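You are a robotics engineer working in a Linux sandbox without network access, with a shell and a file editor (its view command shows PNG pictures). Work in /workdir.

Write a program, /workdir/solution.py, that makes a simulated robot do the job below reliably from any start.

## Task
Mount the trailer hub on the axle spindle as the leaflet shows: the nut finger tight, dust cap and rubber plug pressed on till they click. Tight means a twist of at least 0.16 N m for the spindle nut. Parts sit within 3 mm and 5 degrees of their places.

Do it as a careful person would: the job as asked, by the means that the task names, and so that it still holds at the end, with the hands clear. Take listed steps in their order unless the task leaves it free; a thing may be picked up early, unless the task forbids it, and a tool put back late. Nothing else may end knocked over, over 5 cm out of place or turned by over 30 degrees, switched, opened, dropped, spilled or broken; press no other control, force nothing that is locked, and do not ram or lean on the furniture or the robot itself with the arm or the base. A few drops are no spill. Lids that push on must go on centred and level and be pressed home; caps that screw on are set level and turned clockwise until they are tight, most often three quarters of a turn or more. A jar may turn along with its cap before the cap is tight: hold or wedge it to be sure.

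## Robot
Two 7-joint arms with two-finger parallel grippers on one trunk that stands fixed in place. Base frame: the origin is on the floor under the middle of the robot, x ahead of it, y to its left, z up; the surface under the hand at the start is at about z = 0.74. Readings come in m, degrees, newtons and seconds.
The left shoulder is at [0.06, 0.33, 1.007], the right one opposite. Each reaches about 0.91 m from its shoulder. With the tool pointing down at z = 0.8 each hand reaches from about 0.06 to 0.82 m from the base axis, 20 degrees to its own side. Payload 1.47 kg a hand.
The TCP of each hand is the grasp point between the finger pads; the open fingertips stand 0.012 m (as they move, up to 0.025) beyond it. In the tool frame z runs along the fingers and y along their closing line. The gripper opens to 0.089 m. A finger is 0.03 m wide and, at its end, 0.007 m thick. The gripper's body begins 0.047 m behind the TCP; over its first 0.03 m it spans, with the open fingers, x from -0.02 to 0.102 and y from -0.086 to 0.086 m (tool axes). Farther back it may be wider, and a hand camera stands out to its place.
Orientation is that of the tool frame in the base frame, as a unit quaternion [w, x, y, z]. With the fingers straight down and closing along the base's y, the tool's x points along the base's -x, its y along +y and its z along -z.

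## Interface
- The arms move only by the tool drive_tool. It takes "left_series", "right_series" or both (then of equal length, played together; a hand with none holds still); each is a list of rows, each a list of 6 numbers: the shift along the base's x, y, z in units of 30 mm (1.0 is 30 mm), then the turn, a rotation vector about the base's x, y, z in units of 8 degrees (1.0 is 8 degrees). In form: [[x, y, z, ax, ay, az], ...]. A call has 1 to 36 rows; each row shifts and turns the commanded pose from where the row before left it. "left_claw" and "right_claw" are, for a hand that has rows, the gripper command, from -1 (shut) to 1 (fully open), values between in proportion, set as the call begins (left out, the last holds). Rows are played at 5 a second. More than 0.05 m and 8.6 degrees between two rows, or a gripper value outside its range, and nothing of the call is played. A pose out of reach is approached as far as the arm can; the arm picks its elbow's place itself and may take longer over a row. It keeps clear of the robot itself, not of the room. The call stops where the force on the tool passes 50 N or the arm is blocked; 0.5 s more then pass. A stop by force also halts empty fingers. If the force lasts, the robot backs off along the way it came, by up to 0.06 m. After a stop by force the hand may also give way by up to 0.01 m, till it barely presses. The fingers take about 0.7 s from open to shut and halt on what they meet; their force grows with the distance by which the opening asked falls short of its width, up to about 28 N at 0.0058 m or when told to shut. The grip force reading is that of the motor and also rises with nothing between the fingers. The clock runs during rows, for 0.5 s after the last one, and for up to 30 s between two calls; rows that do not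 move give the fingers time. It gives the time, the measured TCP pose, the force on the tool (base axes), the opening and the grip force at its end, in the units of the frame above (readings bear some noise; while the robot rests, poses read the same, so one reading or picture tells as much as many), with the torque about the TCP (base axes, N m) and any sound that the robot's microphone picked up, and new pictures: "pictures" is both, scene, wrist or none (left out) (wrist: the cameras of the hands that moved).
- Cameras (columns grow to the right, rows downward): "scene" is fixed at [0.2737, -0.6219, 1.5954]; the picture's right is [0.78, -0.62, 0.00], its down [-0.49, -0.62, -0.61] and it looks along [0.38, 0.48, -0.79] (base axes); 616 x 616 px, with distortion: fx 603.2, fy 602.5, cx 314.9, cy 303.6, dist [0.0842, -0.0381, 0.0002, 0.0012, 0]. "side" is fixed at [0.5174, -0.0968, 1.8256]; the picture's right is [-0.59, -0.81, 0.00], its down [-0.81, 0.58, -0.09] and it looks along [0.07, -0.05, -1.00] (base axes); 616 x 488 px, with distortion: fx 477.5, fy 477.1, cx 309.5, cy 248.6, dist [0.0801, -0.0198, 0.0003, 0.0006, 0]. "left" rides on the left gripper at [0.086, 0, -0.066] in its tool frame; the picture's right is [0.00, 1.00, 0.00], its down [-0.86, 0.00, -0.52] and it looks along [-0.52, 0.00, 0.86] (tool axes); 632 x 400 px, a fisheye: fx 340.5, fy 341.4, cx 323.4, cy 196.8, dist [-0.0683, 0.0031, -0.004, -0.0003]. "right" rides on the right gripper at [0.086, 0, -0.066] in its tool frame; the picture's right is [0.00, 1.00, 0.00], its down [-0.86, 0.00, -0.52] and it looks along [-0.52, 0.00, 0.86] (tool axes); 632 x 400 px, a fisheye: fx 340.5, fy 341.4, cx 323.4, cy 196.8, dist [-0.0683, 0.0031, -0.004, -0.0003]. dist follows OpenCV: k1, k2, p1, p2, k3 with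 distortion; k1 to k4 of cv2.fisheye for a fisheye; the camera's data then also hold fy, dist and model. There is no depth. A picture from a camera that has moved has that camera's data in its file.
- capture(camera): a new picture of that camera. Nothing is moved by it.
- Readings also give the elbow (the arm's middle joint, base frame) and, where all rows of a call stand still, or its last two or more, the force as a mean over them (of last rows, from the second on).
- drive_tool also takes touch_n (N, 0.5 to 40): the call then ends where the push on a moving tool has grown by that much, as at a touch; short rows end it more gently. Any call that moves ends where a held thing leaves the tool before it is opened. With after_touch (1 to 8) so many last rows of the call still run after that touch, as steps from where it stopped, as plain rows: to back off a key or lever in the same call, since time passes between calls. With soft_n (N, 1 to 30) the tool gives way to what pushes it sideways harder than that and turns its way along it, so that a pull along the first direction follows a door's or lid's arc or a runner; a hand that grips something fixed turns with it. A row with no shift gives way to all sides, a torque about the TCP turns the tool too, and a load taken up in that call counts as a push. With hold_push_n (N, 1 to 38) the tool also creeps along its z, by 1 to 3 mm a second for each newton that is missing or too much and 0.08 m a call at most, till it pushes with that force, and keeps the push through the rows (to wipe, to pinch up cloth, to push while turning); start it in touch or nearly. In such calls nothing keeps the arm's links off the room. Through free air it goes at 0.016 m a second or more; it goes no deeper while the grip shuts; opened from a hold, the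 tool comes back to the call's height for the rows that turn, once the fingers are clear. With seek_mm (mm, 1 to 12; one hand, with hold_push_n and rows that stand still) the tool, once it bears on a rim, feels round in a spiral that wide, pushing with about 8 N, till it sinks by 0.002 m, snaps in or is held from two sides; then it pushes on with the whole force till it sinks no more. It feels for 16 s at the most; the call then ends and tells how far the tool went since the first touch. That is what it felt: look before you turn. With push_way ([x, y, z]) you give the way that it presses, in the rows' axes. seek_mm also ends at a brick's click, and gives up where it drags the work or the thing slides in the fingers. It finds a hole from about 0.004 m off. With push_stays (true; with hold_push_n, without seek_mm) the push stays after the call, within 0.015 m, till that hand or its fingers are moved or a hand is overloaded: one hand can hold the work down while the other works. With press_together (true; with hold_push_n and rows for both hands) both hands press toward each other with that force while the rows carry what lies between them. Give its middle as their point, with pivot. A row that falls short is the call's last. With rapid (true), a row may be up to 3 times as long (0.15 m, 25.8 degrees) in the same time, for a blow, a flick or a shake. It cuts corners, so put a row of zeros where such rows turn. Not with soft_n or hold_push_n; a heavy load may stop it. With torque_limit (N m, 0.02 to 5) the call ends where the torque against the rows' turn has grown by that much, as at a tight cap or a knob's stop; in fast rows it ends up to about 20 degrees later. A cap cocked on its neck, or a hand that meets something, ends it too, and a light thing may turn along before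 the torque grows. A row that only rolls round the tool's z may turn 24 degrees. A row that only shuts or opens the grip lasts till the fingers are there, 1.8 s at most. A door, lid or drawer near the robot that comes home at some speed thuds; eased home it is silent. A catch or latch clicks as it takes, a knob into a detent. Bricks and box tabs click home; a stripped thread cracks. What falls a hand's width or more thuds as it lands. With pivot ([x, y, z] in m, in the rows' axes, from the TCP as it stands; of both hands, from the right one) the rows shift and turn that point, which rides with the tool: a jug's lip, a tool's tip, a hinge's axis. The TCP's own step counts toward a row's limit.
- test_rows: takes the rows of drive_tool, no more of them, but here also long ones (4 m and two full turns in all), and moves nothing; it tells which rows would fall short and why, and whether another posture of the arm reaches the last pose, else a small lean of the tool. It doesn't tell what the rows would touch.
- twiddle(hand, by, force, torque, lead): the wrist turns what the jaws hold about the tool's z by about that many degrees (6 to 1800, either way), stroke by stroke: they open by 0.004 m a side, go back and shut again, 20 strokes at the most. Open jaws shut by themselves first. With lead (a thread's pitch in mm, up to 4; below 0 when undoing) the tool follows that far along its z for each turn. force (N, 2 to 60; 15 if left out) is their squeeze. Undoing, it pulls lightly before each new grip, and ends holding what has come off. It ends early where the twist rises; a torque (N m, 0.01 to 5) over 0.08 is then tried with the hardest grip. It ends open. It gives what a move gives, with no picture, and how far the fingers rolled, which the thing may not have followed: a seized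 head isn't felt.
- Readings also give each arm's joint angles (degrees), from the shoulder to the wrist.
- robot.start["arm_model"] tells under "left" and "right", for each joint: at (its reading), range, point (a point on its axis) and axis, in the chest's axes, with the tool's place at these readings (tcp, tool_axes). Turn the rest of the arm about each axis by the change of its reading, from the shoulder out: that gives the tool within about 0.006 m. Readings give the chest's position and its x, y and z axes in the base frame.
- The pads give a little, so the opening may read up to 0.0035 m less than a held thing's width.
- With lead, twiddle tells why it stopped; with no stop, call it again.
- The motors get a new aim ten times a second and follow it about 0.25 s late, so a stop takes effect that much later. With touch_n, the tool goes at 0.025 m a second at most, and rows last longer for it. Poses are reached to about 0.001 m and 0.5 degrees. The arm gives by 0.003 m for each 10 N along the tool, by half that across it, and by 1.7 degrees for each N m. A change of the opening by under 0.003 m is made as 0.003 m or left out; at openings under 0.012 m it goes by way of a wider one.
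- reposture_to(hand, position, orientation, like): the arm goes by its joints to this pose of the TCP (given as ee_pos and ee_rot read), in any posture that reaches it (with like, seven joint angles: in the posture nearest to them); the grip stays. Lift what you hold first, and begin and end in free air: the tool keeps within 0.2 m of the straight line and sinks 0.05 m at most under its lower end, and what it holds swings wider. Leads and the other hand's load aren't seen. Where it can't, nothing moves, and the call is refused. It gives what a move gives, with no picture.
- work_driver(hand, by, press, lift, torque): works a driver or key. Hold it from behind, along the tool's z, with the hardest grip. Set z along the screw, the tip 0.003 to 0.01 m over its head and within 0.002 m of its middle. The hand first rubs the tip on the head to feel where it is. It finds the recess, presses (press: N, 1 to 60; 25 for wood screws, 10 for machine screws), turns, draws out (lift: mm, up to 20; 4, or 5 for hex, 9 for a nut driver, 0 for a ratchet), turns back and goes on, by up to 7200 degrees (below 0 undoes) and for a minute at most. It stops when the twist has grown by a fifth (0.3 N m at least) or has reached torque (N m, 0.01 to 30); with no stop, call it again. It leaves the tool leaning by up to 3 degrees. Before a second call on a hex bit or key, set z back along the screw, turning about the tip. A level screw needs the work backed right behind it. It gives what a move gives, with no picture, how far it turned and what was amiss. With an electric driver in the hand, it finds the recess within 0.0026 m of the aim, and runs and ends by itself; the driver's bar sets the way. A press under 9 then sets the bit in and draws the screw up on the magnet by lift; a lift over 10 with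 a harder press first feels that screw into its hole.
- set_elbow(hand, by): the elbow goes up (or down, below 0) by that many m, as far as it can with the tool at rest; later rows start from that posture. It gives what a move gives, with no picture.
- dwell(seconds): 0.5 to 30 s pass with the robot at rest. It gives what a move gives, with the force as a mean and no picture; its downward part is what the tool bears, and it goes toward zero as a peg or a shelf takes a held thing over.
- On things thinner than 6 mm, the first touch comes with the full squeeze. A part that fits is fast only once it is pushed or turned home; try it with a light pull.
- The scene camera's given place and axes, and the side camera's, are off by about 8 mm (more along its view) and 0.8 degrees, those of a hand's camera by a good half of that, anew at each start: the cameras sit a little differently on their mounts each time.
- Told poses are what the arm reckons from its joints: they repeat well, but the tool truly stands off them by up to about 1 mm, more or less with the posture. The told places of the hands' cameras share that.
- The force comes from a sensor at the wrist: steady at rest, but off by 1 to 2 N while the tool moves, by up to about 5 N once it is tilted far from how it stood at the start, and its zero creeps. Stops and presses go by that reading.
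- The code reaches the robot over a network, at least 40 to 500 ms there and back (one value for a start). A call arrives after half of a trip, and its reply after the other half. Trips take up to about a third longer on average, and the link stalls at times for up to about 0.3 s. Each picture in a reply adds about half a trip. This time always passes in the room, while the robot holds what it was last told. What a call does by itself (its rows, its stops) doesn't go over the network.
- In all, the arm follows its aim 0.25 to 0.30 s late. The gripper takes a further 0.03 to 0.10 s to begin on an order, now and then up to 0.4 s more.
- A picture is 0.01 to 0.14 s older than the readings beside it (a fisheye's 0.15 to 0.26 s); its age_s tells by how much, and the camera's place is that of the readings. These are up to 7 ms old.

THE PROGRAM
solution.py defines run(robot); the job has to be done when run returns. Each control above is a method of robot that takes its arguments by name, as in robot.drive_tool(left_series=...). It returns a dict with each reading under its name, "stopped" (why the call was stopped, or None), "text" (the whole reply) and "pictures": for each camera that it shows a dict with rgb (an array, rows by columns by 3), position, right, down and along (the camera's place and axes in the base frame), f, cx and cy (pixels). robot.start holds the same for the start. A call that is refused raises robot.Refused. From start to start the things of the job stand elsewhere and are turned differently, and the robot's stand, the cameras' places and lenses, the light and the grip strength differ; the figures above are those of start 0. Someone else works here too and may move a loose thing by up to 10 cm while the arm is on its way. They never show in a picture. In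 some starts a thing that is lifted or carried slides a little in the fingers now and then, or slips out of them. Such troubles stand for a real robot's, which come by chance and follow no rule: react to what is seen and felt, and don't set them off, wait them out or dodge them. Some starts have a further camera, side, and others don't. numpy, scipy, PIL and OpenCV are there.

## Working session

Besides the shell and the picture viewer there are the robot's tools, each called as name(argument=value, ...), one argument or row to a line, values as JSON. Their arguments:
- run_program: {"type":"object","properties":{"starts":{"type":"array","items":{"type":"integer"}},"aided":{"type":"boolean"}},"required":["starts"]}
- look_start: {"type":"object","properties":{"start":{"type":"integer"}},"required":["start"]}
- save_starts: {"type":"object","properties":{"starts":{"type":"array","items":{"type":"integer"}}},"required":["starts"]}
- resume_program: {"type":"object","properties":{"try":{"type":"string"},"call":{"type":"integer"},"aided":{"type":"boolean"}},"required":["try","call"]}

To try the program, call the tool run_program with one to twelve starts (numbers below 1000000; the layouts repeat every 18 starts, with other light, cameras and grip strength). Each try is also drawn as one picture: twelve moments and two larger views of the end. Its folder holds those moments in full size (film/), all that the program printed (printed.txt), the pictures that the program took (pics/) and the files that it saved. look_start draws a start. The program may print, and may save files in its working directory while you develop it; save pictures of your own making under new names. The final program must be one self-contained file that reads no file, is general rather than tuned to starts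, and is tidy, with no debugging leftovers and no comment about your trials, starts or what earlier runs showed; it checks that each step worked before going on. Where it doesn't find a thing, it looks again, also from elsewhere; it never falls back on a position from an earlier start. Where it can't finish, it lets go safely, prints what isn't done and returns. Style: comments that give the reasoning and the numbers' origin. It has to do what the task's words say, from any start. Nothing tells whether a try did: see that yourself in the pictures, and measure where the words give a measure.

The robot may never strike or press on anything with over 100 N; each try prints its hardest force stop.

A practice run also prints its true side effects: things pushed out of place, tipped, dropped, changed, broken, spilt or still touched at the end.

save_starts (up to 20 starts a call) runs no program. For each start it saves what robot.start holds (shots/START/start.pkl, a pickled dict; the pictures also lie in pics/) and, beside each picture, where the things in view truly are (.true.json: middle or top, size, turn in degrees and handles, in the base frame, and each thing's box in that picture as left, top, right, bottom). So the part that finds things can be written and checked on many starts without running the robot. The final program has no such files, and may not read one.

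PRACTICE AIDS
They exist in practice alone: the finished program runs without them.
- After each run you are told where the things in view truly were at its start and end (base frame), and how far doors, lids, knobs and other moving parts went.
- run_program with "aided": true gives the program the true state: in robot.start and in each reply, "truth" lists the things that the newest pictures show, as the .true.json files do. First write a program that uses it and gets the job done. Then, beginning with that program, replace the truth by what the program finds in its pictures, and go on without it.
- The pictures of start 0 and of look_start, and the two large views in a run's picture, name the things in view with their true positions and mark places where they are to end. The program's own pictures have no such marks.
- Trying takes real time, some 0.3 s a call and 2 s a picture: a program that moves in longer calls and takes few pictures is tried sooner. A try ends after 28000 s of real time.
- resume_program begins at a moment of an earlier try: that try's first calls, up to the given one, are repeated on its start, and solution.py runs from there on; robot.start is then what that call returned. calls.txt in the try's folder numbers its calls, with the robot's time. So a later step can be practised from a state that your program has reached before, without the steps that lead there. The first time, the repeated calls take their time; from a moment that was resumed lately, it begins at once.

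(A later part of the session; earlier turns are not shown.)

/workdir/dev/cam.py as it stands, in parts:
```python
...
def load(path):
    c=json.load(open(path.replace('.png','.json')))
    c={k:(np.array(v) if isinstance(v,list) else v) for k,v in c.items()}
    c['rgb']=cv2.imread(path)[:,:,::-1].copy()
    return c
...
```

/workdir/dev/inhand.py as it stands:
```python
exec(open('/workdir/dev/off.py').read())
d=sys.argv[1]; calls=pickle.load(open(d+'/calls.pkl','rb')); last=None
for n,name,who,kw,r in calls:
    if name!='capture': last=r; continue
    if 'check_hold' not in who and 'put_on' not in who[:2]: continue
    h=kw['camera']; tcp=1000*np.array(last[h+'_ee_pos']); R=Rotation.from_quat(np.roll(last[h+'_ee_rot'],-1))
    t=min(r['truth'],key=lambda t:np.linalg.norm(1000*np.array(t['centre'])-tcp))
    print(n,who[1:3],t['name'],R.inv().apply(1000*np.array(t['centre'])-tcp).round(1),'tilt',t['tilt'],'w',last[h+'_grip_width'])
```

run_program(
  starts=[126,127,128,129,130,131,132,133,134],
  aided=true,
)

```text
start 126: the program ran to its end; ended at 841 s after 406 calls; force stops 0; side effects: none; picture: runs/016_start126/film.png
truly, at the start (base frame, m): grease seal middle [0.552, -0.434, 0.744], turned -68.0 degrees; large bearing middle [0.412, -0.046, 0.748], turned -76.0 degrees; trailer hub middle [0.699, 0.032, 0.778], turned -153.0 degrees; small bearing middle [0.724, -0.15, 0.747], turned -45.0 degrees; thrust washer middle [0.66, -0.295, 0.762], turned -99.0 degrees; nut retainer middle [0.427, -0.189, 0.745], turned 73.0 degrees; spindle nut middle [0.689, 0.215, 0.747], turned -44.0 degrees; dust cap middle [0.509, -0.186, 0.76], turned 91.0 degrees; grease plug middle [0.538, 0.057, 0.746], turned -69.0 degrees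; washer rest middle [0.66, -0.295, 0.75], turned -99.0 degrees
truly, at the end (base frame, m): grease seal middle [0.61, -0.08, 0.789], turned -20.0 degrees; large bearing middle [0.61, -0.08, 0.802], turned -95.0 degrees; trailer hub middle [0.61, -0.079, 0.824], turned -175.0 degrees; small bearing middle [0.61, -0.08, 0.855], turned -25.0 degrees; thrust washer middle [0.61, -0.079, 0.864], turned -83.0 degrees; nut retainer middle [0.61, -0.079, 0.878], turned 72.0 degrees; spindle nut middle [0.61, -0.08, 0.874], turned -140.0 degrees; dust cap middle [0.61, -0.079, 0.877], turned 26.0 degrees; grease plug middle [0.61, -0.079, 0.901], turned -88.0 degrees
Done.
406 calls; ['100 TROUBLE a part slipped out of the right hand', '167 TROUBLE the hub does not go on']

start 127: the program ran to its end; ended at 894 s after 467 calls; force stops 0; side effects: hb plug is still touched; picture: runs/016_start127/film.png
truly, at the start (base frame, m): grease seal middle [0.676, -0.284, 0.744], turned -28.0 degrees; large bearing middle [0.437, 0.216, 0.748], turned 11.0 degrees; trailer hub middle [0.628, 0.269, 0.778], turned -168.0 degrees; small bearing middle [0.701, -0.175, 0.747], turned 97.0 degrees; thrust washer middle [0.602, -0.128, 0.762], turned -63.0 degrees; nut retainer middle [0.551, -0.388, 0.745], turned -125.0 degrees; spindle nut middle [0.574, 0.15, 0.747], turned 78.0 degrees; dust cap middle [0.437, -0.245, 0.76], turned 127.0 degrees; grease plug middle [0.436, 0.056, 0.746], turned -142.0 degrees
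truly, at the end (base frame, m): grease seal middle [0.61, 0.02, 0.789], turned 18.0 degrees; large bearing middle [0.61, 0.02, 0.802], turned -5.0 degrees; trailer hub middle [0.61, 0.021, 0.824], turned 178.0 degrees; small bearing middle [0.61, 0.02, 0.855], turned 118.0 degrees; thrust washer middle [0.609, 0.02, 0.864], turned -66.0 degrees; nut retainer middle [0.61, 0.021, 0.878], turned -84.0 degrees; spindle nut middle [0.61, 0.02, 0.874], turned -91.0 degrees; dust cap middle [0.61, 0.021, 0.878], turned 166.0 degrees; grease plug middle [0.34, -0.441, 1.018], turned 147.0 degrees
Not done: the rubber plug could not be mounted
467 calls; ['327 TROUBLE the rubber plug does not go on', '356 TROUBLE the rubber plug does not go on', '383 TROUBLE the rubber plug does not go on', '410 TROUBLE the rubber plug does not go on', '437 TROUBLE the rubber plug does not go on', '464 TROUBLE the rubber plug does not go on']

start 128: the program ran to its end; ended at 546 s after 240 calls; force stops 0; side effects: none; picture: runs/016_start128/film.png
truly, at the start (base frame, m): grease seal middle [0.604, -0.412, 0.744], turned 107.0 degrees; large bearing middle [0.639, 0.433, 0.748], turned 4.0 degrees; trailer hub middle [0.459, -0.053, 0.778], turned -76.0 degrees; small bearing middle [0.691, -0.396, 0.747], turned 58.0 degrees; thrust washer middle [0.604, -0.177, 0.762], turned -109.0 degrees; nut retainer middle [0.399, -0.37, 0.745], turned 148.0 degrees; spindle nut middle [0.68, 0.316, 0.747], turned 36.0 degrees; dust cap middle [0.72, -0.2, 0.76], turned -173.0 degrees; grease plug middle [0.694, 0.126, 0.746], turned -21.0 degrees; washer rest middle [0.604, -0.177, 0.75], turned -109.0 degrees
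truly, at the end (base frame, m): grease seal middle [0.61, -0.03, 0.789], turned 141.0 degrees; large bearing middle [0.61, -0.03, 0.802], turned -38.0 degrees; trailer hub middle [0.61, -0.029, 0.824], turned -85.0 degrees; small bearing middle [0.61, -0.03, 0.855], turned 99.0 degrees; thrust washer middle [0.609, -0.03, 0.864], turned 147.0 degrees; nut retainer middle [0.399, -0.37, 0.745], turned 148.0 degrees; spindle nut middle [0.61, -0.03, 0.874], turned 6.0 degrees; dust cap middle [0.72, -0.2, 0.76], turned -173.0 degrees; grease plug middle [0.694, 0.126, 0.746], turned -21.0 degrees; washer rest middle [0.604, -0.177, 0.75], turned -109.0 degrees; leaflet middle [0.889, -0.113, 0.873], turned -93.0 degrees
Not done: the left arm does not get to where it should
Traceback (most recent call last):
  File "solution.py", line 1010, in run
    try: _run(spy)
         ~~~~^^^^^
  File "solution.py", line 980, in run
    job.park(arm)
    ~~~~~~~~^^^^^
  File "solution.py", line 638, in park
    arm.move(goal)
    ~~~~~~~~^^^^^^
  File "solution.py", line 423, in move
    raise Trouble(f"the {self.name} arm does not get to where it should")
<run_path>.Trouble: the left arm does not get to where it should

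240 calls; []

start 129: the program ran to its end; ended at 740 s after 382 calls; force stops 0; side effects: none; picture: runs/016_start129/film.png
truly, at the start (base frame, m): grease seal middle [0.456, -0.304, 0.744], turned 75.0 degrees; large bearing middle [0.732, 0.247, 0.748], turned 119.0 degrees; trailer hub middle [0.526, 0.159, 0.778], turned 96.0 degrees; small bearing middle [0.539, -0.085, 0.747], turned 103.0 degrees; thrust washer middle [0.526, -0.204, 0.762], turned -68.0 degrees; nut retainer middle [0.708, -0.165, 0.745], turned 6.0 degrees; spindle nut middle [0.678, 0.166, 0.747], turned -101.0 degrees; dust cap middle [0.589, -0.337, 0.76], turned 125.0 degrees; grease plug middle [0.554, 0.314, 0.746], turned 105.0 degrees; washer rest middle [0.526, -0.204, 0.75], turned -68.0 degrees
truly, at the end (base frame, m): grease seal middle [0.61, 0.02, 0.789], turned 100.0 degrees; large bearing middle [0.61, 0.02, 0.802], turned 99.0 degrees; trailer hub middle [0.609, 0.021, 0.824], turned 92.0 degrees; small bearing middle [0.61, 0.02, 0.855], turned 164.0 degrees; thrust washer middle [0.61, 0.019, 0.864], turned -69.0 degrees; nut retainer middle [0.611, 0.021, 0.878], turned 15.0 degrees; spindle nut middle [0.61, 0.02, 0.874], turned -117.0 degrees; dust cap middle [0.609, 0.021, 0.877], turned 154.0 degrees; grease plug middle [0.61, 0.021, 0.902], turned 36.0 degrees; washer rest middle [0.526, -0.204, 0.75], turned -68.0 degrees
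Not done: no click
382 calls; ['328 TROUBLE the rubber plug does not go on']

start 130: the program ran to its end; ended at 933 s after 465 calls; force stops 0; side effects: hb plug is still touched; picture: runs/016_start130/film.png
truly, at the start (base frame, m): grease seal middle [0.625, -0.317, 0.744], turned -78.0 degrees; large bearing middle [0.487, -0.084, 0.748], turned -178.0 degrees; trailer hub middle [0.685, 0.177, 0.778], turned 169.0 degrees; small bearing middle [0.712, -0.228, 0.747], turned -153.0 degrees; thrust washer middle [0.538, -0.2, 0.762], turned -109.0 degrees; nut retainer middle [0.401, -0.05, 0.745], turned -56.0 degrees; spindle nut middle [0.5, 0.295, 0.747], turned -80.0 degrees; dust cap middle [0.418, -0.224, 0.76], turned -74.0 degrees; grease plug middle [0.508, 0.236, 0.746], turned 13.0 degrees; washer rest middle [0.538, -0.2, 0.75], turned -109.0 degrees
truly, at the end (base frame, m): grease seal middle [0.61, -0.03, 0.789], turned -46.0 degrees; large bearing middle [0.61, -0.03, 0.802], turned 166.0 degrees; trailer hub middle [0.61, -0.029, 0.824], turned -179.0 degrees; small bearing middle [0.61, -0.03, 0.855], turned -135.0 degrees; thrust washer middle [0.61, -0.03, 0.864], turned -79.0 degrees; nut retainer middle [0.61, -0.03, 0.878], turned -66.0 degrees; spindle nut middle [0.61, -0.03, 0.874], turned -55.0 degrees; dust cap middle [0.61, -0.03, 0.878], turned -28.0 degrees; grease plug middle [0.339, 0.44, 1.018], turned 56.0 degrees; washer rest middle [0.538, -0.2, 0.75], turned -109.0 degrees
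Not done: the rubber plug could not be mounted
465 calls; ['327 TROUBLE the rubber plug does not go on', '354 TROUBLE the rubber plug does not go on', '381 TROUBLE the rubber plug does not go on', '408 TROUBLE the rubber plug does not go on', '435 TROUBLE the rubber plug does not go on', '462 TROUBLE the rubber plug does not go on']

start 131: the program ran to its end; ended at 884 s after 462 calls; force stops 0; side effects: hb plug on the floor; picture: runs/016_start131/film.png
truly, at the start (base frame, m): grease seal middle [0.445, -0.435, 0.744], turned -138.0 degrees; large bearing middle [0.444, 0.071, 0.748], turned 151.0 degrees; trailer hub middle [0.604, 0.121, 0.778], turned -128.0 degrees; small bearing middle [0.635, -0.234, 0.747], turned -20.0 degrees; thrust washer middle [0.586, -0.355, 0.762], turned -104.0 degrees; nut retainer middle [0.465, -0.539, 0.745], turned 152.0 degrees; spindle nut middle [0.438, 0.31, 0.747], turned 27.0 degrees; dust cap middle [0.439, -0.254, 0.76], turned 34.0 degrees; grease plug middle [0.608, -0.013, 0.746], turned 58.0 degrees
truly, at the end (base frame, m): grease seal middle [0.51, -0.131, 0.789], turned -98.0 degrees; large bearing middle [0.51, -0.13, 0.802], turned 124.0 degrees; trailer hub middle [0.51, -0.13, 0.824], turned 179.0 degrees; small bearing middle [0.51, -0.13, 0.855], turned -9.0 degrees; thrust washer middle [0.51, -0.13, 0.864], turned 102.0 degrees; nut retainer middle [0.511, -0.13, 0.878], turned -158.0 degrees; spindle nut middle [0.51, -0.13, 0.874], turned -12.0 degrees; dust cap middle [0.509, -0.13, 0.878], turned 144.0 degrees; grease plug middle [-1.762, 4.189, 0.016], turned -70.0 degrees; washer rest middle [0.586, -0.355, 0.75], turned -104.0 degrees
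Not done: the rubber plug is not to be found
462 calls; ['323 TROUBLE the rubber plug does not go on', '350 TROUBLE the rubber plug does not go on', '377 TROUBLE the rubber plug does not go on', '404 TROUBLE the rubber plug does not go on', '424 TROUBLE a part slipped out of the right hand', '460 TROUBLE the rubber plug is not to be found']

start 132: the program ran to its end; ended at 638 s after 342 calls; force stops 0; side effects: none; picture: runs/016_start132/film.png
truly, at the start (base frame, m): grease seal middle [0.573, -0.379, 0.744], turned -168.0 degrees; large bearing middle [0.462, 0.308, 0.748], turned -103.0 degrees; trailer hub middle [0.452, 0.003, 0.778], turned -109.0 degrees; small bearing middle [0.677, -0.34, 0.747], turned 50.0 degrees; thrust washer middle [0.691, -0.168, 0.762], turned -86.0 degrees; nut retainer middle [0.579, -0.264, 0.745], turned -109.0 degrees; spindle nut middle [0.417, 0.133, 0.747], turned 89.0 degrees; dust cap middle [0.497, -0.469, 0.76], turned -39.0 degrees; grease plug middle [0.577, 0.237, 0.746], turned -179.0 degrees
truly, at the end (base frame, m): grease seal middle [0.61, -0.03, 0.789], turned -116.0 degrees; trailer hub middle [0.61, -0.029, 0.824], turned -90.0 degrees; small bearing middle [0.61, -0.03, 0.855], turned 76.0 degrees; thrust washer middle [0.611, -0.03, 0.864], turned -169.0 degrees; nut retainer middle [0.61, -0.03, 0.878], turned -89.0 degrees; spindle nut middle [0.61, -0.03, 0.874], turned 67.0 degrees; dust cap middle [0.61, -0.029, 0.877], turned 12.0 degrees; grease plug middle [0.61, -0.029, 0.901], turned 161.0 degrees
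Done.
342 calls; []

start 133: the program ran to its end; ended at 352 s after 182 calls; force stops 0; side effects: none; picture: runs/016_start133/film.png
truly, at the start (base frame, m): grease seal middle [0.533, -0.299, 0.744], turned -104.0 degrees; large bearing middle [0.544, 0.108, 0.748], turned -17.0 degrees; trailer hub middle [0.692, 0.03, 0.778], turned -128.0 degrees; small bearing middle [0.523, -0.041, 0.747], turned -74.0 degrees; thrust washer middle [0.651, -0.253, 0.762], turned -91.0 degrees; nut retainer middle [0.605, -0.425, 0.745], turned 13.0 degrees; spindle nut middle [0.637, 0.281, 0.747], turned -125.0 degrees; dust cap middle [0.756, -0.252, 0.76], turned -154.0 degrees; grease plug middle [0.654, 0.156, 0.746], turned -7.0 degrees; washer rest middle [0.651, -0.253, 0.75], turned -91.0 degrees
truly, at the end (base frame, m): grease seal middle [0.66, -0.08, 0.789], turned -87.0 degrees; large bearing middle [0.66, -0.08, 0.802], turned -33.0 degrees; trailer hub middle [0.661, -0.08, 0.824], turned -178.0 degrees; small bearing middle [0.523, -0.041, 0.747], turned -74.0 degrees; thrust washer middle [0.651, -0.253, 0.762], turned -91.0 degrees; nut retainer middle [0.605, -0.425, 0.745], turned 13.0 degrees; spindle nut middle [0.637, 0.281, 0.747], turned -125.0 degrees; dust cap middle [0.756, -0.252, 0.76], turned -154.0 degrees; grease plug middle [0.654, 0.156, 0.746], turned -7.0 degrees
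Not done: the small bearing could not be mounted
182 calls; ['149 TROUBLE the hub does not go on', '179 TROUBLE no hand can get at the small bearing', '179 TROUBLE no hand can get at the small bearing', '179 TROUBLE no hand can get at the small bearing', '179 TROUBLE no hand can get at the small bearing', '179 TROUBLE no hand can get at the small bearing']

start 134: the program ran to its end; ended at 300 s after 158 calls; force stops 0; side effects: none; picture: runs/016_start134/film.png
truly, at the start (base frame, m): grease seal middle [0.507, -0.142, 0.744], turned -142.0 degrees; large bearing middle [0.749, 0.367, 0.748], turned -140.0 degrees; trailer hub middle [0.683, 0.193, 0.778], turned 12.0 degrees; small bearing middle [0.632, -0.133, 0.747], turned 47.0 degrees; thrust washer middle [0.583, -0.257, 0.762], turned -55.0 degrees; nut retainer middle [0.589, -0.434, 0.745], turned -97.0 degrees; spindle nut middle [0.55, 0.221, 0.747], turned 84.0 degrees; dust cap middle [0.463, -0.301, 0.76], turned -30.0 degrees; grease plug middle [0.569, 0.093, 0.746], turned 23.0 degrees; washer rest middle [0.583, -0.257, 0.75], turned -55.0 degrees
truly, at the end (base frame, m): grease seal middle [0.66, -0.03, 0.789], turned -141.0 degrees; large bearing middle [0.66, -0.03, 0.802], turned -166.0 degrees; trailer hub middle [0.581, 0.319, 0.791], turned 88.0 degrees; small bearing middle [0.495, -0.134, 0.747], turned 167.0 degrees; thrust washer middle [0.583, -0.257, 0.762], turned -55.0 degrees; nut retainer middle [0.589, -0.434, 0.745], turned -97.0 degrees; spindle nut middle [0.55, 0.221, 0.747], turned 84.0 degrees; dust cap middle [0.463, -0.301, 0.76], turned -30.0 degrees; grease plug middle [0.53, 0.15, 0.746], turned 51.0 degrees; washer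 rest middle [0.583, -0.257, 0.75], turned -55.0 degrees; leaflet middle [0.935, -0.115, 0.873], turned -102.0 degrees
Not done: the hub could not be mounted
Traceback (most recent call last):
  File "solution.py", line 1010, in run
    try: _run(spy)
         ~~~~^^^^^
  File "solution.py", line 980, in run
    job.park(arm)
    ~~~~~~~~^^^^^
  File "solution.py", line 638, in park
    arm.move(goal)
    ~~~~~~~~^^^^^^
  File "solution.py", line 418, in move
    stop = self.play(np.r_[np.c_[np.diff(path[:, :3], axis=0), turns], np.zeros((2, 6))], path[-1, 3], opening)
  File "solution.py", line 406, in play
    raise Lost(f"a part slipped out of the {self.name} hand")
<run_path>.Lost: a part slipped out of the left hand

158 calls; ['149 TROUBLE the hub does not go on', '151 TROUBLE there is no free spot to set the hub down', '152 TROUBLE there is no free spot to set the hub down', '153 TROUBLE there is no free spot to set the hub down', '154 TROUBLE there is no free spot to set the hub down', '155 TROUBLE there is no free spot to set the hub down']
```

```bash
cd /workdir; for s in 126 133 134; do echo == $s; grep -A9 -E "choose hub" runs/016_start$s/log.txt | cut -c1-200 | grep -vE "gripped|traced" ; grep -E "seek|DROP|TROUBLE" runs/016_start$s/log.txt | cut -c1-420| head -8; done
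```

```text
== 126
143 choose hub left [699.17  27.05 813.85 115.83 -10.  ] True
158 lifted hub 55.60 27.70 [-0.23  0.32 -0.05] 0.77
160 over hub 55.60 27.70 [3.27 0.32 0.55] 0.52
163 settled [  0.02   1.24 152.69]
164 lowered True [ 2.41  0.59 51.09] [  2.6  -0.8 -11.8]
   165 [put_on<mount] the left tool went since the first touch: [0.0006, -0.0044, 0.0049]
165 seek [ 2.08 -2.74 55.8 ] [  3.9   4.2 -10.2]
167 lowered [-0.12 -2.33 56.42] [  0.1   0.5 -12.3]
--
174 choose hub right [ 465.38  195.02  812.81 -105.25    0.  ] True
189 lifted hub 55.60 27.60 [ 1.36 -0.25 -0.01] 0.73
191 over hub 55.60 27.70 [-1.01  0.75 -0.  ] 0.67
194 settled [ -0.74   0.63 153.85]
195 lowered True [-0.44  0.78 46.74] [  0.3   0.3 -13.6]
200 choose small bearing right [ 722.5  -151.5   770.75 -180.      0.  ] True
   DROP at [0.3402, 0.4398, 1.0401] [0.4106, -0.0477, 0.8818]: grease seal [610 -80 789] t0; large bearing [411 -45 748] t0; trailer hub [699  32 778] t0; small bearing [ 724 -150  747] t0; thrust washer [ 660 -295  762] t0; nut retainer [ 427 -189  745] t0; spindle nut [689 215 747] t0; dust cap [ 509 -186  760] t0; grease plug [538  57 746] t0
100 TROUBLE a part slipped out of the right hand
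165 seek [ 2.08 -2.74 55.8 ] [  3.9   4.2 -10.2]
167 TROUBLE the hub does not go on
281 seek [  0.18  -0.99 136.78] [-1.3 -0.6  0.7]
== 133
105 choose hub left [694.54  28.18 814.96 142.65 -10.  ] False
119 lifted hub 56.00 27.80 [-0.25 -0.23 -0.05] 0.88
119 spot [528.59 102.66 814.95 150.   -10.  ]
124 choose hub right [ 525.1   104.57  813.93 -120.02    0.  ] True
128 MOVED washer [ 649.5  -253.5   761.61] [523.6  -32.93 761.61] 0.51
128 choose hub right [ 524.6   103.07  813.93 -121.76    0.  ] True
140 lifted hub 56.00 28.30 [ 1.37 -0.44 -0.01] 0.70
142 over hub 56.00 27.40 [-3.12  0.13 -0.04] 0.65
145 settled [  0.72  -0.13 154.28]
146 lowered True [ 2.06 -0.45 54.48] [  1.4   0.1 -12.7]
   147 [put_on<mount] the right tool went since the first touch: [-0.0013, 0.0034, -0.0055] / stopped in row 10 (right hand): it sank and bears again, or is held from two sides; the commanded pose is 
147 seek [-1.15  2.51 48.99] [  0.6   0.8 -11.8]
149 lowered [-0.56  2.52 49.09] [  0.7   0.5 -13.4]
--
155 choose hub right [ 524.78 -284.54  813.93 -179.89    0.  ] True
168 lifted hub 56.00 28.20 [0.46 0.56 0.  ] 0.70
170 over hub 56.00 27.40 [-1.03  0.32 -0.03] 0.63
173 settled [  0.21  -0.18 153.65]
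174 lowered True [ 0.3   0.11 48.05] [  0.2   0.6 -13.1]
179 TROUBLE no hand can get at the small bearing
179 TROUBLE no hand can get at the small bearing
179 TROUBLE no hand can get at the small bearing
147 seek [-1.15  2.51 48.99] [  0.6   0.8 -11.8]
149 TROUBLE the hub does not go on
179 TROUBLE no hand can get at the small bearing
179 TROUBLE no hand can get at the small bearing
179 TROUBLE no hand can get at the small bearing
179 TROUBLE no hand can get at the small bearing
179 TROUBLE no hand can get at the small bearing
179 TROUBLE no hand can get at the small bearing
== 134
126 choose hub left [687.28 194.13 814.03 189.49 -10.  ] True
140 lifted hub 55.90 28.30 [0.57 0.67 0.09] 0.77
142 over hub 55.90 27.80 [-0.94 -0.98 -0.17] 0.83
145 settled [  0.7    0.55 153.95]
146 lowered True [ 0.14  0.1  64.94] [ -0.4  -0.5 -16. ]
   147 [put_on<mount] the left tool went since the first touch: [-0.0023, 0.0009, 0.0022]
147 seek [-1.76  0.18 54.13] [  1.   -2.9 -11.6]
149 lowered [-1.01  1.52 54.22] [  0.1  -2.2 -13. ]
147 seek [-1.76  0.18 54.13] [  1.   -2.9 -11.6]
149 TROUBLE the hub does not go on
151 TROUBLE there is no free spot to set the hub down
152 TROUBLE there is no free spot to set the hub down
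153 TROUBLE there is no free spot to set the hub down
154 TROUBLE there is no free spot to set the hub down
155 TROUBLE there is no free spot to set the hub down
   DROP at [0.6098, 0.0487, 0.9937] [0.3409, -0.4407, 1.0407]: grease seal [660 -30 789] t0; large bearing [660 -30 802] t0; trailer hub [526 378 793] t51; small bearing [ 495 -134  747] t0; thrust washer [ 583 -257  762] t0; nut retainer [ 589 -434  745] t0; spindle nut [550 221 747] t0; dust cap [ 463 -301  760] t0; grease plug [530 150 746] t180
```

```bash
cd /workdir; for s in 126 127 129 130 131 132; do echo == $s; grep -E "top (dust|rubber|nut ret)|snap" runs/016_start$s/log.txt | cut -c1-100 | tr '\n' ';'; echo;  grep -A4 -E "over rubber" runs/016_start$s/log.txt | cut -c1-200 | head -7; done; grep -A40 "top rubber" runs/016_start129/log.txt | cut -c1-150; grep DROP runs/016_start131/log.txt | cut -c1-600
```

```text
== 126
331 top nut retainer 1.70;361 top dust cap 1.20;   365 [press<mount] heard: snap;396 top rubber plug 1.30;   401 [press<mount] heard: snap;
381 over rubber plug 32.00 11.00 [-0.17 -0.07 -0.01] 0.52
384 settled [  0.67  -0.51 161.94]
385 lowered True [  0.36   0.14 156.94] [-1.3  0.7  0.9]
396 top rubber plug 1.30
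397 press [ -0.01   0.28 192.96] [-0.5  0.4  4.7] None
== 127
267 top nut retainer 1.10;297 top dust cap 0.90;   302 [press<mount] heard: snap;
320 over rubber plug 31.30 11.20 [ 0.65 -0.22 -0.01] 0.42
323 settled [ -0.     0.43 162.26]
324 lowered True [  0.3    0.13 158.86] [ 0.1 -0.1  1.1]
   325 [put_on<mount] the left tool went since the first touch: [0.0001, -0.001, 0.0001] / stopped in row 10 (left hand): it sank and bears again, or is held from two sides; the commanded pose is now 
325 seek [  0.37  -0.33 158.96] [1.2 1.  0.4]
--
349 over rubber plug 31.30 9.10 [-2.16  0.38  0.02] 0.53
== 129
269 top nut retainer 1.50;299 top dust cap 1.10;   303 [press<mount] heard: snap;365 top rubber plug 3.10;
321 over rubber plug 31.60 11.30 [-0.82 -0.05 -0.  ] 0.45
324 settled [  0.08   0.16 160.77]
325 lowered True [  0.38   0.16 158.07] [-0.8  0.5  0.1]
   326 [put_on<mount] the left tool went since the first touch: [-0.0012, 0.0003, 0.0001] / stopped in row 10 (left hand): it sank and bears again, or is held from two sides; the commanded pose is now
326 seek [ -0.55   0.37 158.08] [ 1.3  0.3 -0.4]
--
350 over rubber plug 31.60 11.40 [-0.75  0.08 -0.01] 0.50
== 130
268 top nut retainer 1.60;298 top dust cap 1.00;   302 [press<mount] heard: snap;
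320 over rubber plug 31.90 9.50 [-0.31 -0.47 -0.  ] 0.47
323 settled [  0.18   0.76 161.96]
324 lowered True [ -0.02  -0.14 158.26] [ 0.3 -0.2  0.6]
   325 [put_on<mount] the left tool went since the first touch: [0.0017, -0.0009, 0.0] / stopped in row 10 (left hand): it sank and bears again, or is held from two sides; the commanded pose is now th
325 seek [  1.44  -0.71 158.15] [-2.9  1.3  1.1]
--
347 over rubber plug 31.90 8.70 [-0.01 -0.28 -0.01] 0.52
== 131
265 top nut retainer 1.40;295 top dust cap 1.10;   300 [press<mount] heard: snap;
316 over rubber plug 31.50 9.30 [ 0.75  0.46 -0.01] 0.48
319 settled [ -0.45  -0.31 161.8 ]
320 lowered True [  0.81  -0.1  158.11] [ 2.9 -0.1 -0.4]
   321 [put_on<mount] the right tool went since the first touch: [-0.0026, 0.0028, 0.0009] / heard: pop
321 seek [ -1.73   2.57 158.62] [ 2.4 -5.   8.5]
--
343 over rubber plug 32.10 11.80 [ 0.08  0.36 -0.01] 0.53
== 132
263 top nut retainer 1.40;293 top dust cap 1.10;   299 [press<mount] heard: snap;332 top rubber plug 1.20;   337 [press<mount] heard: snap;
317 over rubber plug 31.10 8.10 [ 0.69 -0.06  0.  ] 0.52
320 settled [  0.42   0.4  160.9 ]
321 lowered True [  0.22   0.2  156.5 ] [-1.3  0.2  1.7]
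332 top rubber plug 1.20
333 press [  0.86   0.04 192.86] [-1.2  0.4  3.6] None
365 top rubber plug 3.10
366 press [  0.37   0.07 194.66] [-0.2 -0.6  3.2] None
367 press [  0.27  -0.33 194.56] [-1.1 -1.3  7.1] None
368 press [ -0.03  -0.33 194.16] [-2.8 -2.3 10.7] None
369 press [ -0.13  -0.43 194.06] [-2.6 -2.7 13.6] None
370 press [ -0.53  -0.33 193.96] [-1.6 -1.1 14.8] None
371 press [ -0.43  -0.33 193.96] [-2.9 -2.3 19.2] None
372 press [ -0.43  -0.53 193.86] [-2.6 -1.4 22.2] None
373 press [ -0.53  -0.73 193.76] [-2.5 -1.5 25.5] None
374 press [ -0.93  -0.83 193.86] [-2.3 -1.9 28.3] None
375 press [ -0.83  -1.03 193.76] [-3.9 -2.9 32. ] None
376 press [ -1.03  -1.23 193.66] [-1.  -1.3 34.6] None
377 press [ -1.03  -1.63 193.36] [-3.2 -2.  38.6] None
378 press [ -1.13  -1.73 193.26] [-3.1 -2.3 41.9] None
   379 [press<mount] stops so far: 1 / stopped in row 2 (right hand): the arm was blocked (hand on something outside); the commanded pose is now the m
379 press [  0.07  -1.43 194.16] [-0.3  0.4  0. ] stopped in row 2 (right hand): the arm was blocked (hand on something outside); the commanded pose i
   380 [move<rise] stops so far: 1
   381 [move<park] stops so far: 1
END grease seal [610  20 789] t0; large bearing [610  20 802] t0; trailer hub [609  21 824] t0; small bearing [610  20 855] t0; thrust washer [610  19
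   DROP at [0.3396, 0.4395, 1.0394] [0.4337, -0.1335, 0.9397]: grease seal [ 510 -131  789] t0; large bearing [ 510 -130  802] t0; trailer hub [ 510 -130  824] t0; small bearing [ 510 -130  855] t0; thrust washer [ 510 -130  864] t0; nut retainer [ 511 -130  878] t0; spindle nut [ 510 -130  874] t0; dust cap [ 509 -130  878] t0; grease plug [-66 164 156] t137
   DROP at [0.3395, 0.4394, 1.0395] [0.4337, -0.1337, 0.9397]: grease seal [ 510 -131  789] t0; large bearing [ 510 -130  802] t0; trailer hub [ 510 -130  824] t0; small bearing [ 510 -130  855] t0; thrust washer [ 510 -130  864] t0; nut retainer [ 511 -130  878] t0; spindle nut [ 510 -130  874] t0; dust cap [ 509 -130  878] t0; grease plug [-742 1444   16] t90
```

```bash
cd /workdir; python3 - <<'EOF'
import pickle
c=pickle.load(open('runs/016_start134/calls.pkl','rb'))
for n,name,who,kw,r in c:
    if n in (142,146): print(n,name,[t for t in r.get('truth',[]) if 'hub' in t['name']], r.get('left_moment'))
EOF
for s in 126 133 134; do python3 dev/inhand.py runs/016_start$s | grep hub; done; for s in 126 127 128 129 130 131 132; do grep -E "twiddle \[|rolled|top (nut|washer|small)|felt" runs/016_start$s/log.txt | sed -E 's/.*fingers rolled: ([0-9.]+).*/R\1/; s/[0-9]+ twiddle \[ *[-0-9.]+ +[-0-9.]+ +([0-9.]+).*/z\1/' | tr '\n' ' '; echo; done; tail -12 runs/016_start128/log.txt | cut -c1-250 | grep -v "^ *\(File\|~\|job\|arm\)"
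```

```text
142 capture [{'name': 'trailer hub', 'centre': [0.659, -0.029, 0.942], 'size': [0.128, 0.128, 0.077], 'yaw': 2.0, 'tilt': 1, 'foot_top_z': [0.902, 0.982]}] None
146 drive_tool [{'name': 'trailer hub', 'centre': [0.66, -0.03, 0.838], 'size': [0.128, 0.128, 0.077], 'yaw': 4.0, 'tilt': 1, 'foot_top_z': [0.798, 0.878]}] [0.07, -0.18, 0.02]
156 ['check_hold', 'pick'] trailer hub [-8.7  0.4 33.9] tilt 0 w 0.0556
158 ['check_hold', 'pick'] trailer hub [-9.2  1.  34.3] tilt 1 w 0.0556
160 ['check_hold', 'put_on'] trailer hub [-11.2  -0.1  38.1] tilt 0 w 0.0556
187 ['check_hold', 'pick'] trailer hub [ 2.1 -0.1 35.3] tilt 0 w 0.0556
189 ['check_hold', 'pick'] trailer hub [ 2.5 -0.1 34.6] tilt 0 w 0.0556
191 ['check_hold', 'put_on'] trailer hub [ 1.5 -0.2 34.3] tilt 1 w 0.0556
196 ['put_on', 'mount'] trailer hub [ 2.3 -0.2 34.6] tilt 0 w 0.0556
198 ['put_on', 'mount'] trailer hub [ 2.3 -0.8 34.5] tilt 0 w 0.0655
200 ['put_on', 'mount'] trailer hub [  2.5  -1.  104.6] tilt 0 w 0.0655
117 ['check_hold', 'pick'] trailer hub [-9.3  0.5 35.2] tilt 0 w 0.056
119 ['check_hold', 'pick'] trailer hub [-9.1  0.1 35.2] tilt 1 w 0.056
138 ['check_hold', 'pick'] trailer hub [ 1.4  0.  35.4] tilt 0 w 0.056
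140 ['check_hold', 'pick'] trailer hub [ 2.2 -0.8 35.7] tilt 1 w 0.056
142 ['check_hold', 'put_on'] trailer hub [ 1.8 -0.3 35.8] tilt 2 w 0.056
166 ['check_hold', 'pick'] trailer hub [ 0.5  0.6 35.8] tilt 0 w 0.056
168 ['check_hold', 'pick'] trailer hub [ 0.9 -0.2 36.4] tilt 1 w 0.056
170 ['check_hold', 'put_on'] trailer hub [ 0.8 -0.  36.6] tilt 1 w 0.056
175 ['put_on', 'mount'] trailer hub [ 0.6  0.1 36.4] tilt 0 w 0.056
177 ['put_on', 'mount'] trailer hub [ 0.6  0.4 34.3] tilt 0 w 0.0655
179 ['put_on', 'mount'] trailer hub [  0.1   0.2 106.5] tilt 0 w 0.0655
138 ['check_hold', 'pick'] trailer hub [-11.2  -0.1  35.1] tilt 0 w 0.0559
140 ['check_hold', 'pick'] trailer hub [-10.9  -0.1  36. ] tilt 1 w 0.0559
142 ['check_hold', 'put_on'] trailer hub [-11.1  -0.6  35.6] tilt 1 w 0.0559
48 felt 739.74 64 felt 739.44 229 top small bearing 1.20 259 top washer 1.20 R720.0 z905.1 R720.0 z898.8 R720.0 z892.6 R62.0 z892.2 299 top nut 1.40 331 top nut retainer 1.70 
48 felt 739.64 64 felt 739.84 167 top small bearing 1.00 197 top washer 0.80 R720.0 z904.5 R720.0 z899.4 R720.0 z894.2 R31.0 z892.2 235 top nut 1.50 267 top nut retainer 1.10 
48 felt 739.54 64 felt 738.74 168 top small bearing 0.90 198 top washer 1.10 R720.0 z900.4 R720.0 z893.5 R658.0 z891.1 
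48 felt 739.54 64 felt 740.14 166 top small bearing 1.60 198 top washer 0.80 R720.0 z903.3 R720.0 z896.9 R710.0 z891.6 234 top nut 1.30 269 top nut retainer 1.50 
48 felt 739.74 64 felt 739.74 170 top small bearing 0.90 200 top washer 0.80 R720.0 z903.7 R720.0 z899. R710.0 z893.3 236 top nut 1.40 268 top nut retainer 1.60 
48 felt 740.14 64 felt 739.54 167 top small bearing 0.80 197 top washer 0.70 R720.0 z902. R720.0 z895.9 R657.0 z891.9 233 top nut 1.50 265 top nut retainer 1.40 
48 felt 739.74 64 felt 739.24 167 top small bearing 1.20 197 top washer 1.10 R720.0 z902.4 R720.0 z896.2 R659.0 z891.2 233 top nut 1.50 263 top nut retainer 1.40 
    raise Trouble(f"the {self.name} arm does not get to where it should")
<run_path>.Trouble: the left arm does not get to where it should

END grease seal [610 -30 789] t0; large bearing [610 -30 802] t0; trailer hub [610 -29 824] t0; small bearing [610 -30 855] t0; thrust washer [609 -30 864] t0; nut retainer [ 399 -370  745] t0; spindle nut [610 -30 874] t0; dust cap [ 720 -200  760] 
```

```bash
cd /workdir; python3 - <<'EOF'
import pickle,numpy as np
for d in ('015_start120','016_start132','016_start130'):
    c=pickle.load(open(f'runs/{d}/calls.pkl','rb')); print(d)
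    k=[i for i,x in enumerate(c) if x[1]=='twiddle']
    for n,name,who,kw,r in c[k[0]-2:k[-1]+3]:
        t=[(t['centre'],t['yaw'],t['foot_top_z']) for t in r.get('truth',[]) if 'spindle nut' in t['name']]
        h='right' if d!='016_start130' else 'left'
        print(n,name,r.get(h+'_ee_pos'),r.get(h+'_contact_force'),r.get(h+'_moment'),r.get(h+'_grip_width'),t)
c=pickle.load(open('runs/016_start128/calls.pkl','rb'))
for n,name,who,kw,r in c[-30:-1]:
    if name=='drive_tool': print(n,who[:3],r['left_ee_pos'],r['left_joint angles'],r['text'].split('chest axes')[-1][60:160].replace('\n','/'))
EOF
```

```text
015_start120
221 drive_tool [0.7119, -0.1814, 0.9053] [0.3, 0.8, 0.8] [-0.1, -0.01, 0.01] 0.0267 [([0.71, -0.18, 0.883], -140.0, [0.875, 0.891])]
222 capture None None None None [([0.71, -0.18, 0.883], -140.0, [0.875, 0.891])]
223 twiddle [0.7111, -0.1817, 0.9039] [-0.1, 0.5, 0.1] [-0.07, 0.0, 0.0] 0.0413 [([0.71, -0.18, 0.88], -140.0, [0.872, 0.887])]
224 twiddle [0.7103, -0.1815, 0.9034] [0.2, 0.7, 0.2] [-0.11, 0.05, 0.01] 0.0413 [([0.71, -0.18, 0.877], -141.0, [0.869, 0.884])]
225 twiddle [0.7107, -0.1813, 0.9029] [0.0, 0.5, -0.1] [-0.07, 0.01, 0.01] 0.0413 [([0.71, -0.18, 0.874], -136.0, [0.867, 0.882])]
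226 capture None None None None [([0.71, -0.18, 0.874], -136.0, [0.867, 0.882])]
227 drive_tool [0.711, -0.1812, 0.9282] [0.0, 0.5, 0.1] [-0.08, 0.03, 0.01] 0.0413 [([0.71, -0.18, 0.874], -136.0, [0.867, 0.882])]
016_start132
218 drive_tool [0.6104, -0.0297, 0.9042] [-2.4, 3.5, -0.4] [-0.21, 0.1, 0.01] 0.0269 [([0.61, -0.03, 0.883], 60.0, [0.875, 0.891])]
219 capture None None None None [([0.61, -0.03, 0.883], 60.0, [0.875, 0.891])]
220 twiddle [0.6095, -0.0299, 0.9024] [0.7, 0.7, -0.2] [-0.1, 0.11, -0.01] 0.0413 [([0.61, -0.03, 0.88], 60.0, [0.872, 0.887])]
221 drive_tool [0.6095, -0.0297, 0.8989] [0.5, 0.1, 0.0] [-0.02, 0.07, 0.0] 0.0413 [([0.61, -0.03, 0.88], 60.0, [0.872, 0.887])]
222 twiddle [0.6102, -0.0296, 0.8962] [0.4, 0.3, -0.3] [-0.05, 0.06, 0.0] 0.0413 [([0.61, -0.03, 0.877], 59.0, [0.869, 0.884])]
223 drive_tool [0.6106, -0.0295, 0.893] [0.7, 0.4, -0.1] [-0.06, 0.1, -0.01] 0.0413 [([0.61, -0.03, 0.877], 59.0, [0.869, 0.884])]
224 twiddle [0.6103, -0.0295, 0.8912] [0.7, 0.0, -0.2] [0.0, 0.11, -0.01] 0.0413 [([0.61, -0.03, 0.874], 67.0, [0.867, 0.882])]
225 capture None None None None [([0.61, -0.03, 0.874], 67.0, [0.867, 0.882])]
226 drive_tool [0.611, -0.0298, 0.9287] [0.2, 0.2, 0.2] [-0.03, 0.04, -0.01] 0.0413 [([0.61, -0.03, 0.874], 67.0, [0.867, 0.882])]
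016_start130
221 drive_tool [0.6099, -0.0311, 0.9065] [2.1, -2.4, 0.3] [-0.02, -0.02, -0.01] 0.0269 [([0.61, -0.03, 0.883], -60.0, [0.875, 0.891])]
222 capture None None None None [([0.61, -0.03, 0.883], -60.0, [0.875, 0.891])]
223 twiddle [0.6093, -0.0305, 0.9037] [0.4, -0.2, -0.2] [0.06, 0.03, 0.0] 0.0412 [([0.61, -0.03, 0.88], -60.0, [0.872, 0.887])]
224 drive_tool [0.609, -0.0297, 0.9005] [0.5, -0.1, -0.2] [0.04, 0.06, -0.01] 0.0412 [([0.61, -0.03, 0.88], -60.0, [0.872, 0.887])]
225 twiddle [0.6095, -0.031, 0.899] [0.5, 0.0, -0.3] [0.02, 0.05, -0.01] 0.0412 [([0.61, -0.03, 0.877], -60.0, [0.869, 0.884])]
226 drive_tool [0.6097, -0.0309, 0.8957] [0.2, 0.2, -0.5] [0.0, 0.0, -0.01] 0.0412 [([0.61, -0.03, 0.877], -60.0, [0.869, 0.884])]
227 twiddle [0.6091, -0.0308, 0.8933] [0.3, -0.2, -0.4] [0.07, 0.03, -0.01] 0.0412 [([0.61, -0.03, 0.874], -55.0, [0.867, 0.882])]
228 capture None None None None [([0.61, -0.03, 0.874], -55.0, [0.867, 0.882])]
229 drive_tool [0.6094, -0.0308, 0.9294] [0.3, 0.1, -0.6] [0.01, 0.03, -0.01] 0.0412 [([0.61, -0.03, 0.874], -55.0, [0.867, 0.882])]
212 ['play', 'move', 'pick'] [0.6789, 0.3146, 0.9319] [4.2, 31.1, -3.7, 80.2, 2.0, 68.8, 6.0] 
214 ['play', 'move', 'put_on'] [0.6097, -0.0297, 0.9321] [27.9, 40.6, 8.7, 65.3, -6.0, 74.3, 6.0] 
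216 ['play', 'settle', 'put_on'] [0.6104, -0.0296, 0.926] [27.9, 40.8, 8.7, 65.9, -6.0, 73.6, 6.1] 
217 ['play', 'settle', 'put_on'] [0.6089, -0.0298, 0.9245] [27.9, 40.6, 8.7, 66.6, -6.0, 73.1, 6.2] 
218 ['play', 'settle', 'put_on'] [0.6099, -0.0292, 0.9208] [27.8, 40.7, 8.7, 66.9, -6.0, 72.7, 6.1] 
219 ['play', 'lower', 'put_on'] [0.6095, -0.0299, 0.9033] [27.7, 41.3, 8.6, 68.9, -6.1, 70.1, 6.2] d in row 9 (left hand): the force on the tool changed by as much as was asked; the commanded pose no
222 ['play', 'lower', 'tighten'] [0.6102, -0.0298, 0.8971] [10.1, 47.2, 38.0, 68.3, -27.5, 73.2, -164.0] 
224 ['play', 'lower', 'tighten'] [0.6099, -0.0299, 0.8924] [28.7, 41.6, 6.8, 70.1, -4.6, 68.4, 4.4] 
227 ['play', 'move', 'rise'] [0.6098, -0.0303, 0.9289] [17.3, 43.1, 26.6, 65.1, -18.2, 75.6, -101.3] 
229 ['play', 'move', 'feel'] [0.6101, -0.03, 0.9286] [-0.9, 79.8, 104.1, 60.5, -88.1, 107.3, -175.6] 
230 ['play', 'move', 'feel'] [0.6098, -0.0301, 0.9285] [-0.9, 79.8, 104.0, 60.5, -88.1, 107.3, -175.5] 
231 ['play', 'move', 'feel'] [0.6098, -0.0301, 0.9285] [-0.9, 79.8, 104.0, 60.5, -88.1, 107.3, -175.5] 
232 ['play', 'move', 'feel'] [0.6098, -0.0301, 0.9285] [-0.9, 79.8, 104.0, 60.5, -88.1, 107.3, -175.5] 
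233 ['play', 'move', 'feel'] [0.6098, -0.0301, 0.9285] [-0.9, 79.8, 104.0, 60.5, -88.1, 107.3, -175.5] 
234 ['play', 'move', 'rise'] [0.6103, -0.0281, 0.9324] [-1.2, 79.5, 104.3, 60.2, -87.5, 107.5, -175.3] 
235 ['play', 'move', 'park'] [0.6103, -0.0281, 0.9324] [-1.2, 79.5, 104.3, 60.2, -87.5, 107.5, -175.3] 
236 ['play', 'move', 'park'] [0.6078, -0.023, 0.9331] [-2.7, 79.6, 104.5, 62.3, -87.1, 107.5, -175.2] 
237 ['play', 'move', 'park'] [0.6062, -0.0192, 0.9342] [-3.8, 79.6, 104.7, 63.7, -86.8, 107.6, -175.4] 
238 ['play', 'move', 'park'] [0.6042, -0.0153, 0.934] [-4.9, 79.8, 104.8, 65.3, -86.4, 107.6, -174.9] 
239 ['play', 'move', 'park'] [0.5989, -0.0065, 0.9346] [-5.8, 85.0, 112.6, 68.8, -93.3, 112.8, -175.3] 
```

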